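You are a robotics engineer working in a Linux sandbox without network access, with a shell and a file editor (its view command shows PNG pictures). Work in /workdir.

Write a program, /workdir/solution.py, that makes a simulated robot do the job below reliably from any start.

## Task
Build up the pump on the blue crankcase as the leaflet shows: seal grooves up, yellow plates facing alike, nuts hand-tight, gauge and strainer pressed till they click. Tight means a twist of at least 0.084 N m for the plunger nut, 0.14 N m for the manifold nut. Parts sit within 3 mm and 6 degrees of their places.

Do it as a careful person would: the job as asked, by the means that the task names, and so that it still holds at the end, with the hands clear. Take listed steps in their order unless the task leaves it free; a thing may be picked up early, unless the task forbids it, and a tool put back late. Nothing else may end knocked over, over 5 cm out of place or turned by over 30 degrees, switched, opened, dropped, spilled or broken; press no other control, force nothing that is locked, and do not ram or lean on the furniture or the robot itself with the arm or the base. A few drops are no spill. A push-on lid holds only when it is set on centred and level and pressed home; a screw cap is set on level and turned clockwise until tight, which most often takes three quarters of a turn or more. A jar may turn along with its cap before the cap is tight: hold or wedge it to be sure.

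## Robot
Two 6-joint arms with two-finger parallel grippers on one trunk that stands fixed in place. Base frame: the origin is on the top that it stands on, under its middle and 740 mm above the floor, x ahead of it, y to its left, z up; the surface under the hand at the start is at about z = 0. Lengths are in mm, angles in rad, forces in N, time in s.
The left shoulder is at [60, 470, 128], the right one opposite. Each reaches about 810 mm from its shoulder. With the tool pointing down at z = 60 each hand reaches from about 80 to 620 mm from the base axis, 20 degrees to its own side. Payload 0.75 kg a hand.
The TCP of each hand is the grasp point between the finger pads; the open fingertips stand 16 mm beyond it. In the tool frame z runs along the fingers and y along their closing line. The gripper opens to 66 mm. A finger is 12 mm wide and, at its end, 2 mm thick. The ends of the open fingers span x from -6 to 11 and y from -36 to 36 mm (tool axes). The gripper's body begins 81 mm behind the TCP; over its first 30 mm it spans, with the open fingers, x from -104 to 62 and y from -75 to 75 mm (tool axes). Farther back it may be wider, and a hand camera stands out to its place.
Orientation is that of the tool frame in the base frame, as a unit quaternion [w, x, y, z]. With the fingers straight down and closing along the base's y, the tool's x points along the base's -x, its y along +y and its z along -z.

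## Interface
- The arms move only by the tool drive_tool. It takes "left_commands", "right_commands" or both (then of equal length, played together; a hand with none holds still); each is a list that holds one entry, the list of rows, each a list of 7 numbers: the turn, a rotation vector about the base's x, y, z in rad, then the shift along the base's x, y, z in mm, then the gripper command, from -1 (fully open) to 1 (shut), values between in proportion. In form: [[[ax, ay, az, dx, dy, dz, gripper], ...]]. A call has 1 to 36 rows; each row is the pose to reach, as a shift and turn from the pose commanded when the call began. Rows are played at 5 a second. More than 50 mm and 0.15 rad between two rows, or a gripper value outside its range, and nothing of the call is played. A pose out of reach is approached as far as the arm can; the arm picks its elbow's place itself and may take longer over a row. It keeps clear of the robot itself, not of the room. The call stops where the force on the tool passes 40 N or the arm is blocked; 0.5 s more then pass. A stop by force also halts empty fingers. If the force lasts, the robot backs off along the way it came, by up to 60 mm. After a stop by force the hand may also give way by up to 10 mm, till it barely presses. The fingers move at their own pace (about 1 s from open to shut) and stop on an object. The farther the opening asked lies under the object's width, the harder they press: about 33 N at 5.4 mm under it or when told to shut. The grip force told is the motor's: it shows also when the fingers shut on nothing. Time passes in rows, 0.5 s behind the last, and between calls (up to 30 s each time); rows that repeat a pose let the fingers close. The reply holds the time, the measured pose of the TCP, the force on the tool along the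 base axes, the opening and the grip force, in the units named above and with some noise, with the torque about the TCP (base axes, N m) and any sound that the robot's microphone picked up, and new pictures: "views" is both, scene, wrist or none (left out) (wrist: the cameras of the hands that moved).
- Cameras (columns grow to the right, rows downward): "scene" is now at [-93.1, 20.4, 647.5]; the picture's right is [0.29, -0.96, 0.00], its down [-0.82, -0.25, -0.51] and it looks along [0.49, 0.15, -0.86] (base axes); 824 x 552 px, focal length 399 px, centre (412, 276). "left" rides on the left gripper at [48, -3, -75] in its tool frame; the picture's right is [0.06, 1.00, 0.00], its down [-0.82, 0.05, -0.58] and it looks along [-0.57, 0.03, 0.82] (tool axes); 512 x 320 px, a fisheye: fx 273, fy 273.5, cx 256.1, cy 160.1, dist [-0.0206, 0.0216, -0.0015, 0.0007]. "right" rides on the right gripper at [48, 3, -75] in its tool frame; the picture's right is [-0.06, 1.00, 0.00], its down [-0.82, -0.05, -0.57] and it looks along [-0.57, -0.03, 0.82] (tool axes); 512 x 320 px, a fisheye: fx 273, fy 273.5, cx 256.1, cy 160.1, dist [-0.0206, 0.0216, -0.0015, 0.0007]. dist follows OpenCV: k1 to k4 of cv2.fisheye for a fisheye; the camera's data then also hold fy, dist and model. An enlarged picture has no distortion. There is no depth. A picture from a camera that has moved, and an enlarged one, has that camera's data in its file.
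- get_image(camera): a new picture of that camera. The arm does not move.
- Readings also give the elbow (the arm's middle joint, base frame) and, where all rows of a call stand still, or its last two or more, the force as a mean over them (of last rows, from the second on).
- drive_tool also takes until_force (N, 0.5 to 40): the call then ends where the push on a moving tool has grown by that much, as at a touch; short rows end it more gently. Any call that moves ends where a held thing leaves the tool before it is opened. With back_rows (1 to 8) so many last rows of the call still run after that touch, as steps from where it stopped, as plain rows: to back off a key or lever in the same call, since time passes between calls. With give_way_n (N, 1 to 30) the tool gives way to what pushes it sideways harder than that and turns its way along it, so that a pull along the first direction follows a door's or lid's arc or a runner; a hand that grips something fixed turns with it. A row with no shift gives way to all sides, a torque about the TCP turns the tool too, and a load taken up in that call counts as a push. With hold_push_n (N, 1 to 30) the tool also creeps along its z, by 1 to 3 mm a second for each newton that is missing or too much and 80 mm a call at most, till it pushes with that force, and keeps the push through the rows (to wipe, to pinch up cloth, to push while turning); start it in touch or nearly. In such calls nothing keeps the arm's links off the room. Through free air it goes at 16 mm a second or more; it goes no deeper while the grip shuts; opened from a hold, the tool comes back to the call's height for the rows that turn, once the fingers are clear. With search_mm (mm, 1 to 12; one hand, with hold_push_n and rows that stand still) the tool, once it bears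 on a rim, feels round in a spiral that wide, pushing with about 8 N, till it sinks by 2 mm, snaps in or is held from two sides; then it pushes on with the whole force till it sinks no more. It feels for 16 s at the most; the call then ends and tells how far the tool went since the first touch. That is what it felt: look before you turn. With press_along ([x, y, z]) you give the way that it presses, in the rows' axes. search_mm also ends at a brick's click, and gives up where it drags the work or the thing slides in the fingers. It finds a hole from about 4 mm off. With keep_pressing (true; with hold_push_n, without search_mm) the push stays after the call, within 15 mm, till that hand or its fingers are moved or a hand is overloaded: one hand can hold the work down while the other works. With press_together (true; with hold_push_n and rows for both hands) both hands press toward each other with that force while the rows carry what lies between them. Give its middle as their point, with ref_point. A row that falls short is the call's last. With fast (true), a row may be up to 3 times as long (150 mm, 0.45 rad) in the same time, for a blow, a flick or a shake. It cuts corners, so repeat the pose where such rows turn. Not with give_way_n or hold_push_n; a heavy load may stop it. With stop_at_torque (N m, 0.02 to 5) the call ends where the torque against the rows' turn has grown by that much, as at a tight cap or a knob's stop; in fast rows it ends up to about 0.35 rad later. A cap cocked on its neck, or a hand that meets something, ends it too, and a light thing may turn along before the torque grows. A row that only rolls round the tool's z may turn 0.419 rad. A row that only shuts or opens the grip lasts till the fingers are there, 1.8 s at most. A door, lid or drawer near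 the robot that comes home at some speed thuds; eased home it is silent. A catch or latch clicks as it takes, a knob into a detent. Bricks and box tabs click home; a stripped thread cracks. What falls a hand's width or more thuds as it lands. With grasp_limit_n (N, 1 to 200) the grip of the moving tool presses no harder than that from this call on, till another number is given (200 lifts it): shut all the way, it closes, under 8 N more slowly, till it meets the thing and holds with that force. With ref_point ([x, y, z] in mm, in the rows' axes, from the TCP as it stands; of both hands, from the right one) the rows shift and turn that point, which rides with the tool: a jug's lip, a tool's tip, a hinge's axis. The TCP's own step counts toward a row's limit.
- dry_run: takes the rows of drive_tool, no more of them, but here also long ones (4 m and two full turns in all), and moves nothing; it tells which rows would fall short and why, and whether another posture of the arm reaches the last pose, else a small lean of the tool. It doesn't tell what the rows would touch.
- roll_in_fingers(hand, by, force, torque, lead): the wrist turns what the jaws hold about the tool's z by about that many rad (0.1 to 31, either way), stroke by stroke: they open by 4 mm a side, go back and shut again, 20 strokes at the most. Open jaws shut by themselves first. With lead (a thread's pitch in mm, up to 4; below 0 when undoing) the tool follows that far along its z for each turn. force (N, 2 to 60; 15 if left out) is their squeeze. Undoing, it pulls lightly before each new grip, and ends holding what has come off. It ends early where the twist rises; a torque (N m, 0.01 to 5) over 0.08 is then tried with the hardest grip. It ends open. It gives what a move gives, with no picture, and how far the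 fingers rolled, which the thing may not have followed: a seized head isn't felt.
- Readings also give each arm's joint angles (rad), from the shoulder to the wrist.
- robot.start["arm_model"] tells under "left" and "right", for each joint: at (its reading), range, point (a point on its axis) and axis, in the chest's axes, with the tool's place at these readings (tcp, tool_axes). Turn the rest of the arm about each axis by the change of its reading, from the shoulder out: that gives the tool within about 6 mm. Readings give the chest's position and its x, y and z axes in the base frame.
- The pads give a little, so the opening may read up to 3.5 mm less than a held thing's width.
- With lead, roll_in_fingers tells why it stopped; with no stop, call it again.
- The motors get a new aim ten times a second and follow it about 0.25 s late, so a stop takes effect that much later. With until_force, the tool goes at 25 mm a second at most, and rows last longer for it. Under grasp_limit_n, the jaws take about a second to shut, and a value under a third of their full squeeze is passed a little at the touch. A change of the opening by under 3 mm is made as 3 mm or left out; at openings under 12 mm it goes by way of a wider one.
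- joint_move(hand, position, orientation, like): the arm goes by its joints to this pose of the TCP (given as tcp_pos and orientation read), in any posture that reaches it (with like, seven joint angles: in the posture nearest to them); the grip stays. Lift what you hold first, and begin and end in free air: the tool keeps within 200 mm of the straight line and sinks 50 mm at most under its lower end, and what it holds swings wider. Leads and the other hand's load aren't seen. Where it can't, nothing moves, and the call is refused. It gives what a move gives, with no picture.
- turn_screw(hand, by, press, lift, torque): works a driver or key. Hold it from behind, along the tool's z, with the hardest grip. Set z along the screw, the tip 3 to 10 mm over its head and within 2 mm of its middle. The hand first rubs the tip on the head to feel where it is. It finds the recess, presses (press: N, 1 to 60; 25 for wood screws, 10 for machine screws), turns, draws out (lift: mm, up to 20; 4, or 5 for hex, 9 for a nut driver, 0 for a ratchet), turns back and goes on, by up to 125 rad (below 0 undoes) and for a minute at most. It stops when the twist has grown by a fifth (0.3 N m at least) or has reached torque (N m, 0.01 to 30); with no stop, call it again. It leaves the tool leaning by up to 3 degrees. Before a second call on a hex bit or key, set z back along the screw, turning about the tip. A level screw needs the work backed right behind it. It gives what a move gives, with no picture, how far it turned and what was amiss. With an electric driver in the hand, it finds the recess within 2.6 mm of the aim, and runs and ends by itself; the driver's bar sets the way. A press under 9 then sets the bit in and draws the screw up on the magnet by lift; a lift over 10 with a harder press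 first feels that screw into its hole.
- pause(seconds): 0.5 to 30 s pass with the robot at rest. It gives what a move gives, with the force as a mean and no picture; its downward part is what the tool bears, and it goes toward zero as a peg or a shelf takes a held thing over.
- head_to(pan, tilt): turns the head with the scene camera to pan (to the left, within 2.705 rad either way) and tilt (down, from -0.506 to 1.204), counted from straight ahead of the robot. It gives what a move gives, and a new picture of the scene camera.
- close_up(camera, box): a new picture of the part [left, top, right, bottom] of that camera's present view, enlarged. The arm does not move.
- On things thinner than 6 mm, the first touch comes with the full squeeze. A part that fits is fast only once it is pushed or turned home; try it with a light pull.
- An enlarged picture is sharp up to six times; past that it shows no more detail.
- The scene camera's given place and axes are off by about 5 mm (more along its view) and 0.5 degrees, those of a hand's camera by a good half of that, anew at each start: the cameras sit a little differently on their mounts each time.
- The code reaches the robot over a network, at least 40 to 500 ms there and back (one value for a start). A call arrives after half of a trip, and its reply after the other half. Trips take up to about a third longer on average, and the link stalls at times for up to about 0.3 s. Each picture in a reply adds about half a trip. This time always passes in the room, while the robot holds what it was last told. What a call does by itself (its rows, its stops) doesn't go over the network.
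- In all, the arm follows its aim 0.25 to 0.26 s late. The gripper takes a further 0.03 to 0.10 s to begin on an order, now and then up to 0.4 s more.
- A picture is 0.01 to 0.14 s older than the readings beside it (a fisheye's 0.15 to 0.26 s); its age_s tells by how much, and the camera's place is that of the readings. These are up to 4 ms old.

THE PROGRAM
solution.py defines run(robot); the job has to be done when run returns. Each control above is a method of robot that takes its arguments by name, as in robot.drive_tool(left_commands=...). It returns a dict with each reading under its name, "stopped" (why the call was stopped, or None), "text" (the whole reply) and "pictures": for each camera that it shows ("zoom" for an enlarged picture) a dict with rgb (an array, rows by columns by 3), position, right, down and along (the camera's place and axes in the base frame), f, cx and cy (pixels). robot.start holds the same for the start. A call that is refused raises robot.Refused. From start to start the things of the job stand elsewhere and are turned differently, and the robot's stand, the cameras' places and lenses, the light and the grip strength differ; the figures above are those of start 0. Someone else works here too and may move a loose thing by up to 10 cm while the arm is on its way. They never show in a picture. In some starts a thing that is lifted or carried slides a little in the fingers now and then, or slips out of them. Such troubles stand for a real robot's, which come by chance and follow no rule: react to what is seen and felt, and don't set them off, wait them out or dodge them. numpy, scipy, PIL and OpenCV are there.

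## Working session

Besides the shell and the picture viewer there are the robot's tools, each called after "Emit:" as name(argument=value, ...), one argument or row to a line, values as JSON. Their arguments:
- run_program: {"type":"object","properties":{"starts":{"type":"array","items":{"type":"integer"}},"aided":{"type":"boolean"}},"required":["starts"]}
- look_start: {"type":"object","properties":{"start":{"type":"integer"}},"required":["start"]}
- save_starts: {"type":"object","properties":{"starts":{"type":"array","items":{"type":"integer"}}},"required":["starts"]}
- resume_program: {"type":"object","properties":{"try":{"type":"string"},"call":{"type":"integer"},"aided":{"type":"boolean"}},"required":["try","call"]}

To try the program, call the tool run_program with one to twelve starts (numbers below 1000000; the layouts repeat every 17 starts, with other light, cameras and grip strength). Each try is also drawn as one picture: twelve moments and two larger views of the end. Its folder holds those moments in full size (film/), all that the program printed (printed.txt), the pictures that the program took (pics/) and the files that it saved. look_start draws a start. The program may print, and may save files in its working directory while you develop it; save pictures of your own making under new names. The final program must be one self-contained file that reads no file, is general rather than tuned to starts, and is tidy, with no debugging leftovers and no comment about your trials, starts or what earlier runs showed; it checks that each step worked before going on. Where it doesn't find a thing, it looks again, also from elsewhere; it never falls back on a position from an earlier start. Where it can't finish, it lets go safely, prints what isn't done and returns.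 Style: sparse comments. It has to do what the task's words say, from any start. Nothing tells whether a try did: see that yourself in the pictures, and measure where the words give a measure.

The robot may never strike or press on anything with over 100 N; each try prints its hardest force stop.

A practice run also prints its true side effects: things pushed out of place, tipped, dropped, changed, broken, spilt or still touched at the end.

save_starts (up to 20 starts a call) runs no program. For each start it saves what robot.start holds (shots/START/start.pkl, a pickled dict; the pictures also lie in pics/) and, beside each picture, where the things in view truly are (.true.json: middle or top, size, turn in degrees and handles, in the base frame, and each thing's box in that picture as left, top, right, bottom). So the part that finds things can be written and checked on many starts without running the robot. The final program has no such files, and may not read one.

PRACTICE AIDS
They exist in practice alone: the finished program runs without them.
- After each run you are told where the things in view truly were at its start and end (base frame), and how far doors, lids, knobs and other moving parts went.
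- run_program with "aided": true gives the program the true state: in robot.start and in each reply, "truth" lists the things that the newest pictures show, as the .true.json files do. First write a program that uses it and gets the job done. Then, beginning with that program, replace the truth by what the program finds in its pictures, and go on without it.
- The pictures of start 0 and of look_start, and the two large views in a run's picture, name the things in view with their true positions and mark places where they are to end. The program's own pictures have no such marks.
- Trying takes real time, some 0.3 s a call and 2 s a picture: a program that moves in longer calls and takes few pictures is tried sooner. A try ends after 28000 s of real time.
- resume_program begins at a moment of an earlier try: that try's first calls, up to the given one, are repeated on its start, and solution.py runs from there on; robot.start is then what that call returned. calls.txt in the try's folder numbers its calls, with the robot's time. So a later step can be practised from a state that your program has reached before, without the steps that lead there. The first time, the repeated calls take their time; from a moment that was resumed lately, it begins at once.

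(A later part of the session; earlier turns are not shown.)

```bash
cd /workdir && cat dev/p4b_spot.py dev/p5_job.py
```

```text
# ---------------------------------------------------------------- finding parts

LEAST_TINGE = dict(black=0.25, white=0.2, brass=0.5, green=0.4, steel=0.33, blue=0.35, chrome=0.25)


def colour_mask(tints, colour):
    red, yellow, bright = np.moveaxis(tints, -1, 0)
    if colour == "green":
        return (red < -0.2) & (yellow > -0.33)
    if colour == "black":
        return (bright < -0.36) & (red > -0.22) & (red < 0.03) & (yellow < 0) & (yellow > -0.4)
    if colour == "white":
        return (yellow < -0.075) & (yellow > -0.33) & (bright > -0.12)
    if colour == "steel":
        return (yellow < -0.06) & (yellow > -0.36) & (red > -0.2)
    if colour == "chrome":
        return ((yellow < -0.045) & (yellow > -0.36) & (red > -0.2)) | (np.abs(bright + 0.05) > 0.3)
    if colour == "brass":
        return ((yellow > 0.06) & (red < 0.12) & (red > -0.15)) | (bright > 0.2)
    if colour == "blue":
        return (yellow < -0.38) & (red < -0.14)
    return (red > 0.1) & (yellow < 0.06)


def spots(view, mask, z, radius, least):
    """The places at the height z where the mask fills a patch of this radius and leaves its surround free."""
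    low, cell = vec(-120, -700), 2.0
    flat = view.from_above(mask * view.open, low, (420, 720), z, cell)
    sides = [2 * int(half / cell) + 1 for half in (0.88 * radius, radius + 3, radius + 9)]
    patch, inner, outer = (cv2.boxFilter(flat, -1, (side, side), normalize=False) for side in sides)
    merit = cv2.GaussianBlur(patch / sides[0] ** 2 - 1.5 * (outer - inner) / (sides[2] ** 2 - sides[1] ** 2), (0, 0), 1)
    rows, columns = np.nonzero((merit > least) & (merit == cv2.dilate(merit, np.ones((11, 11)))))
    return [np.r_[low + cell * vec(columns[k], rows[k]), z] for k in np.argsort(-merit[rows, columns])]


def colour_match(view, mask, clutter, part, least):
    """0 where the part's outline is in view, has its colour and is ringed by bare wood; else less."""
    scale = view.f / norm(part.middle - view.eye)
    hulls = [cv2.convexHull(np.clip(view.project(corners), -2000, 3000).astype(np.int32))
             for corners in solids(part.kind.shape, part.pose)]
    low, high = np.vstack(hulls).min((0, 1)) - int(6 * scale), np.vstack(hulls).max((0, 1)) + int(6 * scale)
    outside = np.ones((high - low)[::-1], np.uint8)
    for hull in hulls:
        cv2.fillConvexPoly(outside, hull - low, 0)
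    away = cv2.distanceTransform(outside, cv2.DIST_L2, 3) / scale
    seen, mask, clutter = (cv2.warpAffine(layer, np.c_[np.eye(2), -low], outside.shape[::-1]) > 0
                           for layer in (view.open, mask, clutter))
    body, band = (away == 0) & seen, (away > 2) & (away < 6) & seen
    if not body.any() or not band.any():
        return -1.0
    lack, unseen = least - mask[body].mean(), 0.9 - body.sum() / (away == 0).sum()
    return -2 * max(0, lack) - 0.6 * max(0, unseen) - 0.5 * mask[band].mean() - 0.35 * clutter[band].mean()


def table_spread(pose, height=0.8):
    """The doubt about a part on the table, in its own axes."""
    up = np.abs(pose[2, :3])
    return np.r_[3 + (height - 3) * up, 0.003 + 0.2 * up]


def manifold_guesses(view, tints):
    """For each red spot, the manifold's pose that lays its other port on the bluest place."""
    port, guesses = Shape().ring(9.5, MANIFOLD.height, (0, 21), 16).points, []
    for spot in spots(view, np.float32(colour_mask(tints, "red")), MANIFOLD.height, 12, 0.2):
        poses = [pose @ frame((0, 21, 0)) for pose in spun(frame(spot * (1, 1, 0)), np.arange(0, 2 * np.pi, 0.04))]
        yellow = pick_up(tints, view.project([carry(pose, port) for pose in poses]))[..., 1].mean(1)
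        if yellow.min() < -0.24:
            guesses.append([poses[yellow.argmin()]])
    return guesses


def spot_parts(view, kind, tints, posture, wanted):
    """Parts of this kind that the picture may show at wanted places, each with its merit."""
    colour = "chrome" if kind is GAUGE and posture < 1 else kind.colour
    mask, clutter, found = np.float32(colour_mask(tints, colour)), np.float32(unlike_wood(tints)), []
    if kind is MANIFOLD:
        guesses = manifold_guesses(view, tints)
    elif posture:
        top = kind.height * (0.5 if posture < 0 else 0.7 if kind.flats else 0.95)
        least = 0.6 * LEAST_TINGE[colour] + 0.2 * (colour == "white")
        guesses = [kind.standing(spot, posture) for spot in spots(view, mask, top, kind.width / 2, least)]
    else:
        guesses = [kind.lying(spot, SPINS[::2]) for spot in spots(view, mask, 0.7 * kind.width, 0.45 * kind.size, 0.15)]

    def best(poses, radius):
        return max((view.fit(kind.shape, view.search(kind.shape, pose, radius, UP), table_spread(pose), reaches=(4, 3, 2))
                    for pose in poses), key=lambda fit: fit.count)

    def match(pose):
        return colour_match(view, mask, clutter, Part(kind, pose), LEAST_TINGE[colour])

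    for poses in [poses for poses in guesses if wanted(poses[0][:3, 3])][:12]:
        if max(match(pose) for pose in poses[:3]) > -0.75:
            fits = [best(poses, 18 if colour == "chrome" else 7)]
            if not posture:
                rough = Part(kind, fits[0].pose)
                fits = [best(kind.lying(rough.middle, rough.heading + flip + vec(-0.13, 0, 0.13)), 5) for flip in (0, np.pi)]
            for fit in fits:
                coarse = 0.5 * max(0, 1.2 - view.f / carry(inv(view.pose), fit.pose[:3, 3])[2])   # blurred edges match too easily
                found.append(Part(kind, fit.pose, fit.share + match(fit.pose) - coarse + 0.12 * (kind is GAUGE)))
    return found


# ---------------------------------------------------------------- getting about

# Tool yaw from the arm's bearing, pitch and roll of the views that calibrate an arm.
CALIBRATION_VIEWS = ((0, 0.1, 0), (1.5, 0, 0), (2.6, -0.2, 0), (0.7, 0.3, 0.3), (-0.7, 0.3, -0.3), (-1.5, 0, 0),
                     (0, -0.25, 0), (0, 0.5, 0))
FREE_SIGHT = unit(vec(-0.25, 0, 1))   # in the tool's axes, the middle of what the fingers leave of the picture


def ways_across(start, goal):
    """Lists of poses from above the start to above the goal: level ways from low to high, then detours at random."""
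    def at(T, height):
        return shifted(T, (height - T[2, 3]) * UP)

    for height in np.r_[np.arange(max(start[2, 3], goal[2, 3]), 320, 20), 320]:
        yield [at(start, height), at(goal, height)]
    random = np.random.default_rng(0)
    for _ in range(250):
        ends = [at(T, random.uniform(T[2, 3], max(T[2, 3], 280))) for T in (start, goal)]
        yield [ends[0], *(shifted(T, random.normal(0, 80, 3) * (1, 1, 0)) for T in ends if random.random() < 0.7), ends[1]]


class Workshop:
    """Moves the arms about the bench, clear of what stands on it."""

    def __init__(self, robot):
        self.link = Link(robot)
        self.arms = self.link.arms
        self.bench = Bench(self.link)
        self.strangers = self.fixtures = None   # what is no part of the job: as last seen, and as at first
        self.parts, self.filled, self.empty = [], [], list(SEATS)
        self.missed = []       # parts that a close look did not bear out
        self.dropped = set()   # kinds of which one has left the hand
        self.calibrated, self.parked = set(), set()

    def pump_shape(self):
        shape = crankcase_shape()
        for seat in self.filled:
            shape.join(seat.kind.shape, (0, seat.y, seat.z), edges=seat.kind is MANIFOLD)
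        return shape

    def things(self, without=None):
        origin = np.mean([arm.errors[16:] * (1, 1, 0) for arm in self.arms], axis=0)
        without = without and (without.instead or without)
        loose = [(part.kind.shape, part.pose) for part in self.parts if part is not without]
        return [(robot_shape(), frame(origin)), (self.pump_shape(), self.bench.pump)] + loose

    def relief(self, without=None):
        return self.strangers.plus(self.things(without))

    def remap(self):
        for arm in self.arms:
            self.park(arm)
        self.strangers = self.bench.map_strangers(self.things())
        keep("wide", self.bench.wide, pump=self.bench.pump, heights=np.uint8(self.strangers.heights)[::1], parts=[(p.kind.name, p.pose, p.merit) for p in self.parts], errors=[a.errors for a in self.arms], filled=[SEATS.index(s) for s in self.filled])  #DBG

    def spare(self, arm, relief, poses, width, load, least):
        """The clearance to spare on the way through these poses, or any value under least. Its ends need less."""
        spare = np.inf
        for q in [arm.joints(poses[0])] + [q for leg in zip(poses, poses[1:]) for q in arm.path(*leg, 20)]:
            T = arm.tool(q)
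            from_end = min(norm(T[:2, 3] - end[:2, 3]) for end in (poses[0], poses[-1]))
            reachable = np.all(q > JOINT_LOW - 0.02) and np.all(q < JOINT_HIGH + 0.02)
            room = relief.room(arm, T, width, min(14, 3 + from_end / 2), load) if reachable else -100
            spare = min(spare, room - min(15, 2 + from_end / 4))
            if spare < least:
                break
        return spare

    def route(self, arm, goal, width, load):
        """Up, across and down, by the first way that clears everything, or else by the best one."""
        relief, start = self.relief(), arm.tool()
        best, most = None, -10
        n = 0  #DBG
        for poses in ways_across(start, goal):
            n += 1  #DBG
            poses = [arm.leant(T, 0.0) for T in poses]
            spare = -np.inf if any(T is None for T in poses) else self.spare(arm, relief, poses, width, load, most)
            if spare > most:
                best, most = poses, spare
            if spare >= 0:
                break
        if most < 0 or len(poses) > 2: say("  tight route", most, n)  #DBG
        if best is None:
            raise Trouble("there is no clear way for the arm")
        return [T for T in best if min(norm(T[:3, 3] - end[:3, 3]) for end in (start, goal)) > 1] + [goal]

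    def travel(self, arm, goal, width=None, load=None):
        for other in self.arms:
            if other is not arm:
                self.park(other)
        self.parked.discard(arm)
        arm.move(*self.route(arm, goal, max(arm.width, width or 0), load), rest=2)
        if width is not None and abs(arm.width - width) > 2.5:
            arm.jaws(width)

    def park(self, arm):
        if arm not in self.parked:
            goal = frame(arm.shoulder + (200, 0, 172), facing(0))
            arm.move(*(self.route(arm, goal, arm.width, None) if self.strangers else [goal]))
            self.parked.add(arm)

    def calibrate(self, arm):
        middle = carry(self.bench.pump, (0, 0, DECK))
        way, good = arm.bearing(middle), 0
        for yaw, pitch, roll in CALIBRATION_VIEWS:
            for lean in np.arange(0, 1.2, 0.1):
                R = turn(-lean * rot_z(way)[:, 1]) @ facing(way + yaw, pitch, roll)
                sight = R @ FREE_SIGHT
                T = frame(middle - 200 * sight - R @ arm.mount[:3, 3], R)
                T = shifted(T, -sight * max(0, (200 if good else 240) - T[2, 3]) / max(0.3, -sight[2]))
                if arm.reaches(T, 0.06):
                    self.travel(arm, T, WIDEST)
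                    view = arm.look(middle, 125)
                    arm.learn_mount(view)
                    good += self.sight_pump(arm, view, 50) is not None
                    break
        say("calibrated", arm.name, good, arm.errors[16:], self.link.reply["time"])  #DBG
        if good < 4:
            raise Trouble(f"the {arm.name} hand's camera did not find the crankcase")
        self.calibrated.add(arm)

    def sight_pump(self, arm, view, radius, learn=True):
        """Finds the pump in a hand's picture, learns from it, and tells where it stands for that arm."""
        view.pose, view.tool = arm.camera(view.q), arm.tool(view.q)
        arm.mask_fingers(view)
        turns = (0, 0.04, -0.04, 0.08, -0.08, 0.12, -0.12)
        fit = view.locate(self.pump_shape(), self.bench.pump, radius, (10, 10, 10, 0.1, 0.1, 0.1), turns, 0.8)
        keep("pump", view, fit=fit.pose, share=fit.share, arm=arm.name, width=arm.width, filled=[SEATS.index(s) for s in self.filled])  #DBG
        if radius < 20: say("  pump", nudge_of(inv(self.bench.pump) @ fit.pose) * (1, 1, 1, 57, 57, 57), fit.share, fit.count)  #DBG
        if fit.share < 0.7 or fit.count < 30:
            return None
        seen = inv(view.pose) @ fit.pose
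        if learn:
            arm.learn(lambda errors: inv(arm.camera(view.q, errors)) @ self.bench.pump, seen, fit.information,
                      (0.3, 0.3, 0.3, 0.003, 0.003, 0.003))
        return arm.camera(view.q) @ seen


# ---------------------------------------------------------------- searching

LIKELY, SURE = 0.5, 0.62   # merits of a find


def crowds(part, other):
    x, y, _ = carry(inv(other.pose), part.middle)
    return (abs(x) < 26 and abs(y) < 92) if other.kind is MANIFOLD else norm((part.middle - other.middle)[:2]) < 19


class Finder(Workshop):
    """Keeps the list of loose parts."""

    def lacking(self, kind, merit=SURE):
        return sum(seat.kind is kind for seat in self.empty) - sum(part.kind is kind and part.merit > merit for part in self.parts)

    def misses(self, part):
        return sum(other.kind is part.kind and crowds(part, other) for other in self.missed)

    def in_area(self, point):
        return -60 < point[0] < 640 and abs(point[1] - self.bench.pump[1, 3]) < 500

    def note(self, view, kinds, tumbled):
        """Adds what the picture shows of these kinds, and keeps the likeliest parts."""
        for corners in solids(self.pump_shape(), self.bench.pump):
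            view.cover(corners, 1)
        tints, found = view.tints(), self.parts
        for kind in kinds:
            usual = int(kind is not STRAINER)
            for posture in (usual,) if not tumbled or kind is MANIFOLD else (1, 0, -1) if kind in PLUGS else (1, 0):
                for part in spot_parts(view, kind, tints, posture, self.in_area):
                    on_fixture = kind in self.dropped and self.fixtures.clearance(part.middle[None] * (1, 1, 0) + 5 * UP) < 0
                    part.merit -= 0.08 * (posture != usual) + 0.08 * self.misses(part) + 0.3 * on_fixture
                    found.append(part)
        self.parts = []
        for part in sorted(found, key=lambda part: (part.kind is not MANIFOLD, -part.merit)):
            if part.merit > LIKELY and self.lacking(part.kind, 0) > 0 and not any(crowds(part, other) for other in self.parts):
                self.parts.append(part)
        keep("note", view, parts=[(p.kind.name, p.pose, p.merit) for p in self.parts])  #DBG

    def scan(self, kinds, near, tumbled=False):
        """Looks the table over with the head's camera, till no part of these kinds lacks."""
        tiles = [vec(x, self.bench.pump[1, 3] + y, 0) for x in (90, 270, 480) for y in (-310, 0, 310)]
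        for tile in sorted(tiles, key=lambda tile: norm(tile - near)):
            kinds = [kind for kind in kinds if self.lacking(kind) > 0]
            if kinds:
                self.note(self.bench.zoom(tile, 1.9), kinds, tumbled)

    def hiding_places(self):
        """Spots behind the tall things, as the head sees them."""
        tall = [part.middle for part in self.parts if part.kind.height > 40]
        places = [spot + 45 * unit((spot - self.bench.wide.eye) * (1, 1, 0)) for spot in tall]
        return [place * (1, 1, 0) for place in [self.bench.pump[:3, 3] + (95, y, 0) for y in (60, -60)] + places]

    def peek(self, places, kinds, tumbled=False):
        """Looks at these places from above with a hand's camera, till no part of these kinds lacks."""
        leans = sorted(itertools.product(np.arange(0, 0.9, 0.1), np.arange(-0.6, 0.7, 0.2)),
                       key=lambda lean: lean[0] + 2 * abs(lean[1]))
        for place in places:
            kinds = [kind for kind in kinds if self.lacking(kind) > 0]
            if not kinds:
                return
            arm, relief = min(self.arms, key=lambda arm: norm(arm.shoulder - place)), self.relief()
            for (side, ahead), yaw in itertools.product(leans, (0, 1.5, -1.5)):
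                sight = rot_x(side * arm.sign) @ rot_y(-ahead) @ -UP
                R = turn_onto(-UP, sight) @ facing(arm.bearing(place) + yaw, 0.25)
                T = frame(place - 290 * sight - R @ arm.mount[:3, 3], R)
                if arm.reaches(T, 0.05) and relief.room(arm, T, WIDEST, 15) > 12:
                    self.travel(arm, T, WIDEST)
                    view = arm.look(place, 115)
                    arm.mask_fingers(view)
                    self.note(view, kinds, tumbled)
                    break

    def survey(self):
        """Finds the crankcase, learns how the arms truly stand, and finds the parts."""
        if self.bench.pump is None:
            for arm in self.arms:
                self.park(arm)
            self.bench.find_crankcase()
        self.scan(KINDS, self.bench.pump[:3, 3])
        self.remap()
        for arm in self.arms:
            if arm not in self.calibrated:
                self.calibrate(arm)
        self.peek(self.hiding_places(), KINDS)
        self.remap()
        self.fixtures = self.strangers
        say("SURVEY", self.bench.pump[:3, 3], yaw_of(self.bench.pump), [(p.kind.name, *p.middle[:2].round().tolist(), round(p.merit, 2)) for p in self.parts], "lacking", [(k.name, self.lacking(k, 0)) for k in KINDS if self.lacking(k, 0)], self.link.reply["time"])  #DBG

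    def search(self, kind, near):
        """Looks everywhere for the parts of this kind that lack, however they lie."""
        for arm in self.arms:
            self.park(arm)
        self.scan([kind], near, True)
        places = sorted(self.hiding_places() + [near], key=lambda place: norm(place - near))
        self.peek(places, [kind], True)
        if self.lacking(kind, 0) > 0:
            grid = [vec(x, self.bench.pump[1, 3] + y, 0) for x in (110, 290, 470) for y in range(-360, 361, 180)]
            self.peek(sorted(grid, key=lambda place: norm(place - near)), [kind], True)
        self.remap()
        say("SEARCH", near, [(p.kind.name, *p.middle[:2].round().tolist(), p.posture, round(p.merit, 2)) for p in self.parts if p.kind is kind], "lacking", self.lacking(kind, 0), self.link.reply["time"])  #DBG
```

```bash
cd /workdir && cat dev/p6_handle.py
```

```text
# ---------------------------------------------------------------- planning a carry

GAP = 5.5          # between each open finger and the part
PAD_MIDDLE = 3.3   # along the tool's x
# The leans of the grips that serve to set a part down, by its posture before and after.
TABLE_LEANS = {(1, 1): (0, 0.2, -0.2, 0.4, -0.4, -0.6, 0.6, 0.8, -0.8),
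               (0, 0): (-1.57, 1.57, -1.3, 1.85, -1.85, 1.3, -1.0, 2.15),
               (0, 1): (-0.7, -0.64, -0.76, -0.9), (1, 0): (-0.8, -0.65, -0.95), (-1, 0): (-2.3, -2.24, -2.38)}


def lowest_tip(T, width):
    return min(carry(T, finger_corners(width, side, FINGER[:1]))[:, 2].min() for side in (-1, 1))


def top_of(kind, pose):
    return carry(pose, kind.hull)[:, 2].max()


def resting(kind, spot, posture):
    """The poses in which a part can rest on a spot of the table."""
    return spun(frame(spot * (1, 1, 0)), SPINS) if posture else [kind.rested(spot, on_side(heading)) for heading in SPINS]


class Plan:
    """A carry: the arm, its pose in the part's frame, and the part's poses before and after."""

    def __init__(self, part, arm, grip, lean, source, target, merit):
        self.part, self.kind, self.arm, self.grip, self.lean = part, part.kind, arm, grip, lean
        self.source, self.target, self.merit = source, target, merit
        self.seat = None
        self.held = None   # while the part is held: its pose in the tool's frame
        self.rest = None   # once the part is on its rod or in its hole: its pose
        self.clicked, self.twists = False, []

    @property
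    def goal(self):
        return self.target @ inv(self.held)

    @property
    def high(self):
        return self.rest[2, 3] - self.target[2, 3]


class Planner(Finder):
    """Chooses arms, grips and places."""

    boldness = 0.0   # how much of the clearance may be missing

    def rate(self, arm, T, relief, width, rise, floor=0.0):
        """How good a pose is to work at, coming from rise above it. A stretched arm works badly."""
        above = shifted(T, rise * UP)
        margin = arm.margin(T) if T[2, 2] < -0.3 else 0
        margin = min(margin, arm.margin(above) + 0.03) if margin > 0 else 0
        if margin < 0.05 - 0.003 * self.boldness or arm.joints(above)[2] < 0.76 - 0.02 * self.boldness:
            return -np.inf
        q, room = arm.joints(T), relief.room(arm, T, width, floor=floor)
        strain = np.maximum(0, vec(1.3 - q[2], abs(q[5]) - 2.2, abs(q[3]) - 1.2, 0.14 - margin)) @ (10, 3, 3, 40)
        return min(room, 6) + 0.2 * np.clip(room, 0, 14) - strain if room > -self.boldness else -np.inf

    def opening(self, kind):
        return min(WIDEST, kind.width + 2 * GAP - min(4, self.boldness))

    def grips(self, part, leans):
        """The tool's poses in the part's frame, each with its lean and its cost. A wide part on its side may be taken aslant."""
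        kind, up = part.kind, part.pose[2, :3]
        hold = kind.hold if part.posture else kind.middle
        for lean in leans:
            if part.posture:
                spins = [(spin, 0) for spin in ((-np.pi / 2, np.pi / 2) if kind is MANIFOLD else (0,))]
            else:
                spins = [(np.pi * (lean > 0) + roll, abs(roll)) for roll in (0, 0.35, -0.35)[:1 + 2 * (kind.width > 20)]]
            for spin, roll in spins:
                grip = frame(hold * UP, facing(spin, lean)) @ frame(-vec(PAD_MIDDLE, 0, TIP - 3))
                if not roll:
                    grip = shifted(grip, up * max(0, 2.2 - lowest_tip(part.level_pose() @ grip, kind.width)))
                yield grip, lean, 9 * abs(abs(lean) - abs(leans[0])) + 20 * roll

    def best_source(self, arm, part, grip, relief, near=None):
        """The best of the poses that the part may be taken to have. A nut turns a little as the fingers close."""
        kind, rated = part.kind, []
        spins = SPINS if part.posture and kind is not MANIFOLD else SPINS[:1]
        for spin, pose in zip(spins, spun(part.level_pose(), spins)):
            askew = abs(wrap(spin, np.pi / 3)) * (kind.flats == 6)
            if askew < 0.3:
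                T = pose @ grip
                merit = self.rate(arm, T, relief, self.opening(kind), 45) - 12 * askew
                rated.append((merit - (0 if near is None else 2 * np.abs(arm.joints(T) - near).max()), pose))
        return max(rated, key=lambda pair: pair[0])

    def plan(self, part, targets, leans, rise, floor=0.0):
        """The best way to take the part to one of these poses, or None."""
        relief, best = self.relief(part), None
        for grip, lean, awkward in self.grips(part, leans):
            for arm in self.arms:
                cost = awkward + 20 * max(0, SURE + 0.1 - part.merit)
                cost += sum(2 + 3 * (other == lean) for by, other in part.failed if by is arm)
                if best and best.merit > 16.5 - cost:
                    continue
                merit, source = self.best_source(arm, part, grip, relief)
                if merit > -np.inf:
                    merits = [self.rate(arm, target @ grip, relief, part.kind.width + 9, rise, floor) for target in targets]
                    merit += max(merits) - cost
                    if merit > (best.merit if best else -np.inf):
                        best = Plan(part, arm, grip, lean, source, targets[np.argmax(merits)], merit)
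        return best

    def plan_to_seat(self, part, seat):
        kind = part.kind
        if part.posture < 0 or kind.flats and not part.posture:
            return None
        leans = [lean for lean in (0, 0.2, -0.2, 0.4, -0.4, -0.6, 0.6, -0.8) if abs(lean) <= kind.lean]
        targets = spun(self.bench.pump @ seat.pose, [0] if kind is MANIFOLD else SPINS)
        plan = self.plan(part, targets, leans if part.posture else (-0.9, -0.75, -1.05, -1.2), seat.way + 12, seat.floor)
        if plan:
            plan.seat = seat
        return plan

    def can_grip(self, part, leans, relief):
        return any(self.best_source(arm, part, grip, relief)[0] > -np.inf for grip, *_ in self.grips(part, leans) for arm in self.arms)

    def can_go_on(self, part, seat, relief):
        if part.posture or part.kind in PLUGS:
            return self.plan_to_seat(part, seat) is not None
        return self.can_grip(part, TABLE_LEANS[0, 1][:1], relief)

    def plan_to_table(self, part, seat, posture):
        """A carry to a free spot from which the part, resting in this posture, can go on toward its seat."""
        kind, relief, leans, tried = part.kind, self.relief(part), TABLE_LEANS[part.posture, posture], []
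        if not self.can_grip(part, leans, relief):
            return None
        spots = [vec(x, y, 1) for x in range(120, 461, 15) for y in range(-240, 241, 15)]
        for spot in sorted(spots, key=lambda spot: np.hypot(spot[0] - 165, 0.5 * spot[1])):
            if len(tried) == 14 or any(norm(spot - other) < 40 for other in tried) or relief.clearance(spot[None]) < 30:
                continue
            targets = [pose for pose in resting(kind, spot, posture) if relief.clearance(carry(pose, kind.hull) * (1, 1, 0)) > 20]
            tried += [spot] * bool(targets)
            if kind is MANIFOLD or not posture:
                targets = [pose for pose in targets[::2] if self.can_go_on(Part(kind, pose, instead=part), seat, relief)]
            elif targets and not self.can_go_on(Part(kind, targets[0], instead=part), seat, relief):
                continue
            plan = self.plan(part, targets, leans, 45) if targets else None
            if plan:
                return plan
        return None

    def next_carry(self, parts, seats):
        """To a seat if that can be, else to a better spot. A part that is upside down is first laid on its side."""
        best = None
        for seat, part in itertools.product(seats, parts):
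            plan = self.plan_to_seat(part, seat)
            if plan and (best is None or plan.merit > best.merit):
                best = plan
            if best and best.merit > 11:
                break
        for part in parts:
            lying_serves = part.kind is STRAINER or part.kind is GAUGE and not part.posture
            for posture in (0,) if part.posture < 0 or lying_serves else (1,) if part.posture else (1, 0):
                best = best or self.plan_to_table(part, seats[0], posture)
        return best

    def choose(self, kind):
        parts = sorted((part for part in self.parts if part.kind is kind), key=lambda part: len(part.failed))
        for self.boldness in (0, 3, 7, 12):
            best = self.next_carry(parts, [seat for seat in self.empty if seat.kind is kind])
            if best:
                say("PLAN", kind.name, best.part.middle, "->", best.seat.y if best.seat else best.target[:3, 3], best.arm.name, "lean", best.lean, "merit", best.merit, "bold", self.boldness, "t", self.link.reply["time"], clock())  #DBG
                return best
        raise Trouble(f"no {kind.name} can be gripped" if parts else f"no {kind.name} was found")


# ---------------------------------------------------------------- handling

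# Leeways of a pose: level, in height, in tilt and in yaw.
ROUGH, NEAT, EXACT = vec(1.8, 3, 0.035, 0.05), vec(1.2, 0.8, 0.03, 0.04), vec(0.7, 1.5, 0.022, 0.05)


def measure(view, part, radius):
    """The fit of a part that rests on the table within radius of where it is thought to be."""
    kind, pose = part.kind, part.level_pose()
    if part.posture:
        turns = {0: (0,), 2: (0, 0.04, -0.04), 6: (0, 0.26, -0.26, 0.52)}[kind.flats]
    else:
        pose, turns = pose @ frame(R=kind.flat_down), (0, 0.1, -0.1, 0.2, -0.2)
    fit = view.locate(kind.shape, pose, radius, table_spread(pose, 2), turns, 0.8, UP)
    if fit.share > 0.8:
        return fit
    sight = unit(part.middle - view.eye)
    shifts = [vec(x, y, 0) for x in (-3, 0, 3) for y in (-3, 0, 3)] + [far * sight for far in (-4, 4)]
    starts = [frame(T[:3, 3] + shift, rot_z(angle) @ T[:3, :3]) for T in (pose, fit.pose) for shift in shifts for angle in turns[:3]]
    return max(fit, view.best_fit(kind.shape, starts, table_spread(pose, 2)), key=lambda fit: fit.count)


def grooved_end(view, kind, fit):
    """The fit of a seal, turned end for end if need be: its face has a dark groove, its back is plain."""
    other = measure(view, Part(kind, fit.pose @ frame(kind.height * UP, rot_x(np.pi))), 6)
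    near, far = (fit, other) if carry(inv(fit.pose), view.eye)[2] > 0 else (other, fit)
    circles = [carry(near.pose, Shape().ring(r, kind.height).points) for r in np.linspace(*GROOVES[kind], 9)]
    shades = np.median(pick_up(view.image, view.project(circles)).mean(2), axis=1)
    say("  shades", (100 * shades).round())  #DBG
    return fit if other.share < 0.33 else near if shades.max() > 1.3 * shades.min() else far


def identify(view, kind, fit, radius):
    """Tries every other way in which the part may rest, and returns the true one's fit."""
    spot = Part(kind, fit.pose).middle
    poses = kind.standing(spot, 1) + kind.standing(spot, -1) * (not kind.flats) + kind.lying(spot, SPINS)
    rivals = [view.fit(kind.shape, view.search(kind.shape, pose, radius, UP), table_spread(pose, 2), reaches=(10, 6, 4, 3, 2))
              for pose in poses if pose[:3, 2] @ fit.pose[:3, 2] < 0.9]
    rivals = [measure(view, Part(kind, rival.pose), 4) for rival in sorted(rivals, key=lambda rival: -rival.merit)[:2]]
    rival = max(rivals, key=lambda rival: rival.merit)
    say("  rival", fit.share, fit.count, "->", rival.share, rival.count, rival.pose[:3, 2])  #DBG
    fit = rival if rival.share > 0.45 and rival.merit > 1.2 * fit.merit else fit
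    return grooved_end(view, kind, fit) if kind in GROOVES else fit


class Handler(Planner):
    """Picks parts up and puts them down."""

    def see(self, arm, part, radius):
        """Measures a part on the table with the hand's camera, and which way round it lies if that is in doubt."""
        kind, enough = part.kind, max(0.33, 0.47 - 0.07 * self.misses(part))
        view = arm.look(part.middle, radius + 0.7 * kind.size)
        arm.mask_fingers(view)
        fit = measure(view, part, radius)
        keep("see", view, fit=fit.pose, share=fit.share, kind=kind.name, arm=arm.name, width=arm.width)  #DBG
        say("  see", kind.name, fit.pose[:3, 3], "moved", fit.pose[:3, 3] - part.pose[:3, 3], fit.share)  #DBG
        if kind is not MANIFOLD and part.reversals < 3 and (part.posture < 1 or kind in self.dropped or fit.share < 0.5):
            fit = identify(view, kind, fit, radius + 8)
            if fit.pose[:3, 2] @ part.pose[:3, 2] < 0.85 and fit.share > enough:
                part.pose, part.reversals = fit.pose, part.reversals + 1
                raise Trouble(f"the {kind.name} lies another way")
        if fit.share <= enough:
            self.parts.remove(part)
            self.missed.append(part)
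            raise Trouble(f"the {kind.name} is not where it was")
        part.pose = fit.pose

    def holds(self, plan):
        return plan.held is not None and plan.arm.grip > 0.99 and -0.45 < plan.arm.width / plan.kind.width - 1 < 0.25

    def check_grip(self, plan):
        if not self.holds(plan):
            raise Trouble(f"the {plan.kind.name} is not in the hand")

    def in_hand(self, plan):
        """Measures how the part sits between the fingers."""
        self.check_grip(plan)
        arm, kind, held = plan.arm, plan.kind, plan.held
        view = arm.look(carry(arm.tool() @ held, UP * kind.height / 2), 8 + 0.6 * kind.size)
        arm.mask_fingers(view)
        shape = kind.shape.squashed(min(1, (arm.width + 0.4) / kind.width)) if kind in (OIL_SEAL, WATER_SEAL) else kind.shape
        across = np.abs(held[1, :3])
        spread = np.r_[2 - 1.5 * across, 0.012 + 0.001 * kind.size * across]
        fit = view.best_fit(shape, [view.tool @ shifted(held, (x, 0, 0)) for x in (0, -1.5, 1.5, -3, 3, -5, 5)], spread)
        keep("held", view, fit=fit.pose, share=fit.share, kind=kind.name, arm=arm.name, width=arm.width, held=held)  #DBG
        say("  held", (inv(view.tool) @ fit.pose)[:3, 3], "change", nudge_of(inv(view.tool @ held) @ fit.pose) * (1, 1, 1, 57, 57, 57), fit.share, arm.width)  #DBG
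        if fit.share > 0.35:
            plan.held = inv(view.tool) @ fit.pose

    def above(self, part, T, gap):
        return shifted(T, UP * (top_of(part.kind, part.pose) + gap - lowest_tip(T, part.kind.width)))

    def pick(self, plan):
        """Takes the part off the table."""
        part, arm, kind = plan.part, plan.arm, plan.kind
        pad = carry(inv(plan.grip), UP * kind.hold)
        self.travel(arm, self.above(part, plan.source @ plan.grip, 25), self.opening(kind))
        for radius in (22, 6):
            self.see(arm, part, radius)
            merit, plan.source = self.best_source(arm, part, plan.grip, self.relief(part), arm.q)
            if merit == -np.inf:
                raise Trouble(f"there is no room to grip the {kind.name}")
            goal = plan.source @ plan.grip
            hover = self.above(part, goal, 7)
            if norm(arm.miss(goal, pad)[3:]) > 0.15:
                self.travel(arm, hover)
            elif radius > 6:
                arm.move(hover, pace=8, rest=2)
        arm.settle(hover, pad, ROUGH)
        arm.move(shifted(goal, UP), pace=4, rest=1)
        if not arm.settle(goal, pad, NEAT) and norm(arm.miss(goal, pad)[:3]) > 3:
            raise Trouble(f"the fingers do not get round the {kind.name}")
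        held = inv(arm.tool()) @ plan.source
        plan.held = shifted(held, (0, -held[1, 3], 0))
        self.parts.remove(part)
        arm.jaws(0, 2 if kind.squeeze > 8 else 4, grasp_limit_n=kind.squeeze)
        say("  shut", arm.width, arm.reading("gripper_force"), arm.miss(goal, pad)[:3], self.link.reply["time"])  #DBG
        self.check_grip(plan)
        arm.move(self.above(part, goal, 15), pace=8)
        self.check_grip(plan)

    def bring(self, plan, by):
        """Carries the held part till it is this far from its target, and measures how it is held."""
        self.travel(plan.arm, shifted(plan.goal, by), load=carry(plan.held, plan.kind.hull))
        self.in_hand(plan)

    def release(self, plan):
        plan.held = None
        plan.arm.jaws(min(WIDEST, plan.kind.width + 9), 2)

    def rise(self, arm, height):
        """Lifts the fingertips straight up to this height, as far as the arm can."""
        T = arm.tool()
        way = height - lowest_tip(T, arm.width)
        if way > 1:
            arm.move(arm.leant(shifted(T, way * UP), 0.0) if way > 45 else shifted(T, way * UP), pace=8, rest=2, free=False)

    def set_down(self, plan):
        """Puts the held part on the table."""
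        part, arm = plan.part, plan.arm
        self.bring(plan, 25 * UP)
        foot = plan.held[:3, 3]
        arm.move(shifted(plan.goal, 5 * UP), pace=5, rest=1)
        arm.settle(shifted(plan.goal, 4 * UP), foot, vec(3, 2, 0.015, 0.05))
        arm.lower(shifted(plan.goal, -3 * UP), foot, ROUGH)
        self.check_grip(plan)
        part.pose = arm.tool() @ plan.held
        part.pose[2, 3] = plan.target[2, 3]
        say("  down", part.pose[:3, 3], "target", plan.target[:3, 3])  #DBG
        self.parts.append(part)
        self.release(plan)
        self.rise(arm, top_of(plan.kind, part.pose) + 8)
```

```bash
cd /workdir && cat dev/p7_run.py dev/p8_main.py
```

```text
# ---------------------------------------------------------------- fitting

PECKS = [(0, 0, 0)] * 2 + [(r * np.cos(a), r * np.sin(a), 0) for r in (1.0, 1.9) for a in r + np.arange(5) * 2.513]
PITCH, FACET = 1.25, np.pi / 3
TIGHT = {PLUNGER_NUT: 0.084, CAP_NUT: 0.14}   # N m
TWIST_DOUBT = 0.11
NUT_GRIP = frame(3 * UP, facing(0)) @ frame(-vec(PAD_MIDDLE, 0, TIP))


class Fitter(Handler):
    """Fits a held part to the pump."""

    def take_aim(self, plan):
        """Brings the part over its seat, and sets its target by the pump as this hand's camera sees it."""
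        arm, kind, over = plan.arm, plan.kind, (plan.seat.way + 10) * UP
        aside, relief = 0 * UP, self.relief()
        if kind is MANIFOLD:
            aside = max((self.bench.pump[:3, 0] * x for x in (-80, 80, -50, 50)), key=lambda by: norm(by) / 20
                        + self.rate(arm, shifted(plan.goal, over + by), relief, kind.width, 0))
        self.bring(plan, over + aside)
        view = arm.look(carry(arm.tool(), (15, 0, 60)) - 0.8 * aside, 120)
        for corners in solids(kind.shape, view.tool @ plan.held):
            view.cover(corners)
        pump = self.sight_pump(arm, view, 8, learn=kind is not MANIFOLD)
        if pump is not None:
            plan.target = pump @ inv(self.bench.pump) @ plan.target
        if kind is MANIFOLD:
            arm.move(shifted(plan.goal, over), pace=12, rest=1)

    def place(self, plan):
        """Puts the held part on its rod or into its hole, as far as it goes with ease, and opens the fingers."""
        arm, kind, seat = plan.arm, plan.kind, plan.seat
        if kind.flats == 6:
            lowest, highest = self.roll_range(arm, plan.target, kind)
            first_turn = min(highest - lowest, np.pi)
            plan.target = plan.target @ frame(R=rot_z((lowest + highest + first_turn) / 2))
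        self.take_aim(plan)
        leeway = vec(0.7, 1.5, 0.01, 0.007) if kind is MANIFOLD else EXACT
        for peck in PECKS:
            goal, foot = shifted(plan.goal, peck), plan.held[:3, 3]
            arm.settle(shifted(goal, (seat.way + 2) * UP), foot, leeway)
            left = arm.lower(shifted(goal, (seat.way - seat.bite) * UP), foot, leeway)
            say("  peck", peck, left, arm.width, self.link.reply["time"])  #DBG
            self.check_grip(plan)
            if left < 1.5 and (self.start_thread(plan, first_turn) if kind.flats == 6 else self.slide_home(plan, goal)):
                break
            arm.move(shifted(goal, (seat.way + 4) * UP), pace=4, rest=1, free=False)
            self.in_hand(plan)
        else:
            raise Trouble(f"the {kind.name} does not go on")
        self.release(plan)

    def slide_home(self, plan, goal):
        """Takes the part on down; presses plugs and the manifold. Returns False if a plug sticks in the mouth of its port."""
        arm, kind, foot, clicks = plan.arm, plan.kind, plan.held[:3, 3], self.link.clicks
        plan.rest = arm.tool() @ plan.held
        if plan.high > 10 and kind not in PLUGS:
            arm.move(shifted(goal, 5 * UP), pace=4, free=False)
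        arm.lower(shifted(goal, -2 * UP), foot, ROUGH)
        say("  home", -arm.miss(goal, foot)[2], arm.width, self.link.reply["time"])  #DBG
        for force in (14, 19) if kind in PLUGS else (10,) * (kind is MANIFOLD):
            if self.link.clicks == clicks and self.holds(plan):
                arm.press(force, foot)
                say("  pressed", -arm.miss(goal, foot)[2], arm.width)  #DBG
        plan.clicked, plan.rest = self.link.clicks > clicks, arm.tool() @ plan.held
        if kind in PLUGS and not plan.clicked and plan.high > 4:
            plan.rest = None
        return plan.rest is not None

    def inspect(self, plan, most=8.0):
        """Whether the hand's camera finds the part on its rod or in its hole, up to most above its seat."""
        arm, kind, seat = plan.arm, plan.kind, plan.seat
        pose, shape = frame(plan.target[:3, 3], self.bench.pump[:3, :3]), kind.shape
        if not kind.flats:
            shape = Shape().join(shape).join(self.pump_shape(), (0, -seat.y, -seat.z), edges=False)
        view = arm.look(carry(pose, UP * (kind.height + most) / 2), 12 + 0.6 * kind.size + most / 2)
        arm.mask_fingers(view)
        starts = [T for high in np.arange(0, most, 2.5) for T in spun(shifted(pose, high * UP), SPINS[:4 if kind.flats == 6 else 1])]
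        fit = view.best_fit(shape, starts, (0.4, 0.4, 3, 0.01, 0.01, 0.3 if kind.flats == 6 else 0.01))
        keep("seated", view, fit=fit.pose, share=fit.share, kind=kind.name, arm=arm.name, width=arm.width, seat=SEATS.index(seat), at=pose, filled=[SEATS.index(s) for s in self.filled])  #DBG
        say("  seated", carry(inv(pose), fit.pose[:3, 3]), fit.share, fit.count)  #DBG
        if fit.share > 0.5:
            plan.rest = fit.pose
        return fit.share > 0.5

    def tamp(self, plan, force):
        """Presses the part down with the fingertips, and feels how high it then sits."""
        arm, seat = plan.arm, plan.seat
        top = carry(plan.target, UP * plan.kind.height)
        tip, R = vec(PAD_MIDDLE, 0, TIP), arm.tool()[:3, :3]
        goal = frame(top, turn_onto(R[:, 2], -UP) @ R) @ frame(-tip)
        if self.rate(arm, goal, self.relief(), seat.span, 20, top[2]) == -np.inf:
            goal = frame(top, R) @ frame(-tip)
            goal = shifted(goal, UP * (top[2] - lowest_tip(goal, seat.span)))
        hover = shifted(goal, (max(0, plan.high) + 5) * UP)
        arm.move(hover, pace=5, rest=1, free=False)
        arm.settle(hover, tip, vec(1.2, 2, 0.02, 0.05))
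        arm.jaws(seat.span, 2, grasp_limit_n=30)
        arm.lower(shifted(goal, -3 * UP), tip, NEAT * (1, 2, 0.7, 1))
        say("  before tamp", -arm.miss(goal, tip)[2], arm.width)  #DBG
        arm.press(force, tip)
        plan.rest = shifted(plan.target, -arm.miss(goal, tip)[2] * UP)
        say("  after tamp", plan.high, arm.width)  #DBG

    def withdraw(self, plan):
        self.release(plan)
        self.rise(plan.arm, max(plan.seat.entry, top_of(plan.kind, plan.rest)) + 8)

    def look_over(self, plan):
        """Takes the fingers off the part and looks for it, at its seat and then all along its way."""
        self.withdraw(plan)
        return self.inspect(plan) or self.inspect(plan, plan.seat.way + 6)

    def press_home(self, plan):
        """Presses seals home, plugs till they click, and other parts if they are not seen to be down."""
        kind, felt = plan.kind, np.inf
        for force in (0, 10, 16, 21):
            if force:
                clicks = self.link.clicks
                self.tamp(plan, force + 4 * (kind in PLUGS and force < 20))
                felt, plan.clicked = plan.high, plan.clicked or self.link.clicks > clicks
            seen = self.look_over(plan)
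            down = seen and plan.high < (4 if kind is MANIFOLD else 2.2) or abs(felt) < 1.8 and not (seen and plan.high > 4)
            if kind in PLUGS and plan.clicked or kind not in PLUGS and down and (force or kind not in GROOVES):
                return
            if not seen and felt < -3:
                plan.rest = None
                raise Trouble(f"the {kind.name} is not at its seat")
            if not seen and not force:
                plan.rest = shifted(plan.target, (max(0, plan.high) + 6) * UP)
        if kind not in PLUGS or not (seen and down):
            self.take_off(plan)
            raise Trouble(f"the {kind.name} does not go home")

    def take_off(self, plan):
        """Grips a part that is stuck on its way, so that it can be put back on the table."""
        arm, kind = plan.arm, plan.kind
        pose = shifted(plan.target, max(0, plan.high) * UP)
        goal, pad = pose @ plan.grip, carry(inv(plan.grip), UP * kind.hold)
        arm.move(shifted(goal, UP * max(3, -arm.miss(goal, pad)[2])), pace=8, rest=1, free=False)
        arm.lower(goal, pad, NEAT)
        arm.jaws(0, 3, grasp_limit_n=max(6, kind.squeeze))
        plan.held, plan.rest = inv(arm.tool()) @ pose, None

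    # Nuts.

    def roll_range(self, arm, nut, kind):
        """The widest range of angles through which the open hand can roll round a nut."""
        relief, posts, fingers = self.relief(), self.pump_shape(), finger_points(kind.width + 9, 1.5)
        angles = arm.sign * arm.joints(nut @ NUT_GRIP)[5] + np.arange(-2.7, 2.71, 0.06)
        rooms = []
        for T in (pose @ NUT_GRIP for pose in spun(nut, angles)):
            clear = arm.reaches(T) and relief.room(arm, T, kind.width + 9, floor=STUD_TOP + 4) > 3
            rooms.append(posts.clearance(carry(inv(self.bench.pump) @ shifted(T, -2.5 * UP), fingers)) if clear else -1)
        for least in (2.5, 1.5, 0):
            runs = [list(run) for free, run in itertools.groupby(range(len(angles)), lambda k: rooms[k] > least) if free]
            widest = max(runs, key=lambda run: len(run) - 0.05 * abs(np.mean(run) - len(angles) / 2), default=[])
            if len(widest) > 23:
                return angles[widest[0]], angles[widest[-1]]
        raise Trouble(f"there is no room to turn the {kind.name}")

    def roll_path(self, arm, nut, grip, first, last, step):
        angles = np.linspace(first, last, int(abs(last - first) / step) + 2)[1:]
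        return [arm.joints(pose @ grip) for pose in spun(nut, angles)]

    def start_thread(self, plan, angle):
        """Gives the nut its first turn, and tries with a light pull whether the thread has taken."""
        arm, foot = plan.arm, plan.held[:3, 3]
        nut, lead = shifted(plan.target, (plan.seat.way - plan.seat.bite - 0.5) * UP), arm.strain(3, foot)
        arm.play(arm.spaced([q + lead for q in self.roll_path(arm, nut, inv(plan.held), 0, -angle, 0.12)]))
        self.check_grip(plan)
        low, slack = arm.tool(), arm.q.copy()
        arm.play(arm.spaced([slack] + [slack + arm.strain(-force, foot) for force in (1, 2, 3, 4, 4)]))
        risen = arm.tool()[2, 3] - low[2, 3]
        say("  first turn", angle, "at", (low @ plan.held)[2, 3] - nut[2, 3], "pull", risen, arm.width, arm.reading("wrist_force"))  #DBG
        if risen > 4:
            return False
        plan.rest = frame(carry(low, foot), rot_z(yaw_of(low @ plan.held)))
        return True

    def turn_nut(self, plan, nut, first, last, feel):
        """Grips the nut and turns it. With feel, it ends where the twist has grown or the nut forces the fingers apart.

        Returns the angle reached and why it ended early."""
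        arm = plan.arm
        if not feel:
            aims = [arm.aim] + arm.spaced(self.roll_path(arm, nut, NUT_GRIP, first, last, 0.12))
            stopped = arm.play(aims, [1.0] * len(aims))
            plan.twists.append(arm.reading("wrist_torque")[2])
            return last, stopped
        arm.jaws(0)
        narrowest, angle = arm.width, first
        for ahead in np.linspace(first, last, int((first - last) / 0.3) + 2)[1:]:
            stopped, angle = arm.play(arm.spaced(self.roll_path(arm, nut, NUT_GRIP, angle, ahead, 0.1))), ahead
            plan.twists.append(arm.reading("wrist_torque")[2])
            say("      feel", round(angle, 2), plan.twists[-1], arm.width, arm.reading("gripper_force"), stopped and stopped[-50:-37], np.median(plan.twists))  #DBG
            if plan.twists[-1] - np.median(plan.twists) > TIGHT[plan.kind] + TWIST_DOUBT:
                return angle, FIRM
            if stopped or arm.width > narrowest + 0.5:
                return angle, stopped or SLIPPED
            narrowest = min(narrowest, arm.width)
        return angle, None

    def screw_down(self, plan):
        """Turns the nut till the twist is well over what is asked, or till it forces the fingers apart thrice running."""
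        arm, kind, home = plan.arm, plan.kind, plan.target
        lowest, highest = self.roll_range(arm, home, kind)
        span = FACET * np.clip((highest - lowest) // FACET, 1, 3)
        end = max(lowest, (lowest + highest - span) / 2)
        left, flats, foot = plan.high, yaw_of(inv(home) @ plan.rest), inv(NUT_GRIP)[:3, 3]
        slips, since = 0, np.inf
        say("  range", lowest, highest, "left", left)  #DBG
        for stroke in range(70):
            first = flats + FACET * np.floor((min(highest, end + span + FACET / 2) + 1e-6 - flats) / FACET)
            nut, now = shifted(home, max(0, left) * UP), arm.sign * (arm.joints(home @ NUT_GRIP)[5] - arm.q[5])
            above = shifted(nut, UP * max(0, -arm.miss(nut @ NUT_GRIP, foot)[2] - 2))
            arm.follow(self.roll_path(arm, above, NUT_GRIP, now, first, 0.125), 1, True, kind.width + 9.5)
            arm.settle(nut @ frame(R=rot_z(first)) @ NUT_GRIP, foot, vec(1.6, 1.4, 0.03, 0.08))
            if stroke % 4 == 1 and left > 1 and self.inspect(plan, plan.seat.way):
                left = plan.high - 1
            feel = slips or left < 0.4 + PITCH * (first - end) / (2 * np.pi)
            last, stopped = self.turn_nut(plan, nut, first, max(lowest, min(end, first - 1.2)) if feel else end, feel)
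            left, since = left - PITCH * (first - last) / (2 * np.pi), since + first - last
            say("  stroke", stroke, round(first, 2), round(last, 2), "left", round(left, 2), stopped and stopped[-13:], arm.width, arm.miss(nut @ frame(R=rot_z(last)) @ NUT_GRIP, foot)[:3], self.link.reply["time"])  #DBG
            flats = last + (0.25 if stopped else FACET / 2 * (arm.width > 0.945 * kind.width + 0.9))
            if stopped == FIRM:
                return
            if stopped and SLIPPED not in stopped or arm.width < 0.75 * kind.width and not stopped:
                raise Trouble(f"the {kind.name} could not be turned")
            if stopped:
                slips, since = slips * (since < 1.8) + 1, 0
            slips *= since < 1.8
            if slips == 3:
                return
        raise Trouble(f"the {kind.name} does not come tight")

    def tighten(self, plan):
        for _ in range(3):
            self.screw_down(plan)
            self.withdraw(plan)
            if not self.inspect(plan, plan.seat.way):
                raise Trouble(f"the {plan.kind.name} is not on its thread")
            if plan.high < 1.8:
                return
        if plan.high > 3:
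            raise Trouble(f"the {plan.kind.name} does not go home")


# ---------------------------------------------------------------- the job

MOST_STEPS, MOST_SETBACKS, MOST_SEARCHES = 80, 24, 8


class Assembly(Fitter):
    """Takes the leaflet's steps in their order, and mends what goes wrong on the way."""

    def __init__(self, robot):
        super().__init__(robot)
        self.surveyed = False
        self.under_way = None
        self.lost_near, self.searches = None, 0

    def free_hand(self, plan):
        """After a setback: a part still held goes back to where it came from, and the hand rises clear."""
        arm, kind, seat = plan.arm, plan.kind, plan.seat
        plan.part.failed.append((arm, plan.lean))
        hand = carry(arm.tool(), TIP * UP)
        at_seat = seat is not None and (plan.rest is not None or norm((hand - plan.target[:3, 3])[:2]) < 12 and hand[2] > DECK - 10)
        holding, was_held = plan.rest is None and self.holds(plan), plan.held is not None
        if not holding:
            self.release(plan)
        self.rise(arm, max(hand[2] + 10, (seat.entry + 10 if at_seat else 10) + kind.height * holding + 10))
        if holding:
            plan.target, plan.seat = plan.source, None
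            self.set_down(plan)
        elif at_seat:
            self.travel(arm, self.above(Part(kind, shifted(plan.target, seat.way * UP)), plan.target @ plan.grip, 8))
            if not self.inspect(plan, seat.way + 6) and kind.flats == 6:
                plan.rest = None
        if plan.rest is None:
            self.under_way = None
            if not holding:
                self.lost_near = hand * (1, 1, 0)
                self.dropped |= {kind} if was_held or at_seat else set()

    def step(self):
        if not self.surveyed:
            self.survey()
            self.surveyed = True
        if self.under_way:
            self.free_hand(self.under_way)
        kind = self.empty[0].kind
        if self.under_way is None:
            if self.lacking(kind, 0) > 0 and (self.lost_near is not None or all(part.kind is not kind for part in self.parts)):
                self.searches += 1
                self.search(kind, self.bench.pump[:3, 3] if self.lost_near is None else self.lost_near)
            self.lost_near = None
            self.under_way = self.choose(kind)
            self.pick(self.under_way)
            (self.place if self.under_way.seat else self.set_down)(self.under_way)
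        plan = self.under_way
        if plan.seat:
            (self.tighten if kind.flats == 6 else self.press_home)(plan)
            self.empty.remove(plan.seat)
            self.filled.append(plan.seat)
            say("DONE", kind.name, plan.seat.y, "high", plan.high, "t", self.link.reply["time"], clock())  #DBG
        self.under_way = None

    def build(self):
        """Returns why the pump could not be finished, or None."""
        setbacks = 0
        for _ in range(MOST_STEPS):
            try:
                self.step()
            except Trouble as trouble:
                say("TROUBLE", trouble, self.link.reply["time"], clock())  #DBG
                setbacks += 1
                if setbacks > MOST_SETBACKS or self.searches > MOST_SEARCHES:
                    return str(trouble)
            if not self.empty:
                return None
        return "it took too many steps"

    def leave(self):
        """Puts down what is still held, and takes the hands clear."""
        steps = [lambda: self.under_way and self.free_hand(self.under_way)]
        for step in steps + [lambda arm=arm: self.park(arm) for arm in self.arms]:
            try:
                step()
            except Trouble as trouble:
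                print(f"While leaving off: {trouble}.")


def run(robot):
    job = Assembly(robot)
    reason = job.build()
    job.leave()
    if reason:
        print(f"Not done ({reason}):", ", ".join(seat.kind.name for seat in job.empty))
```

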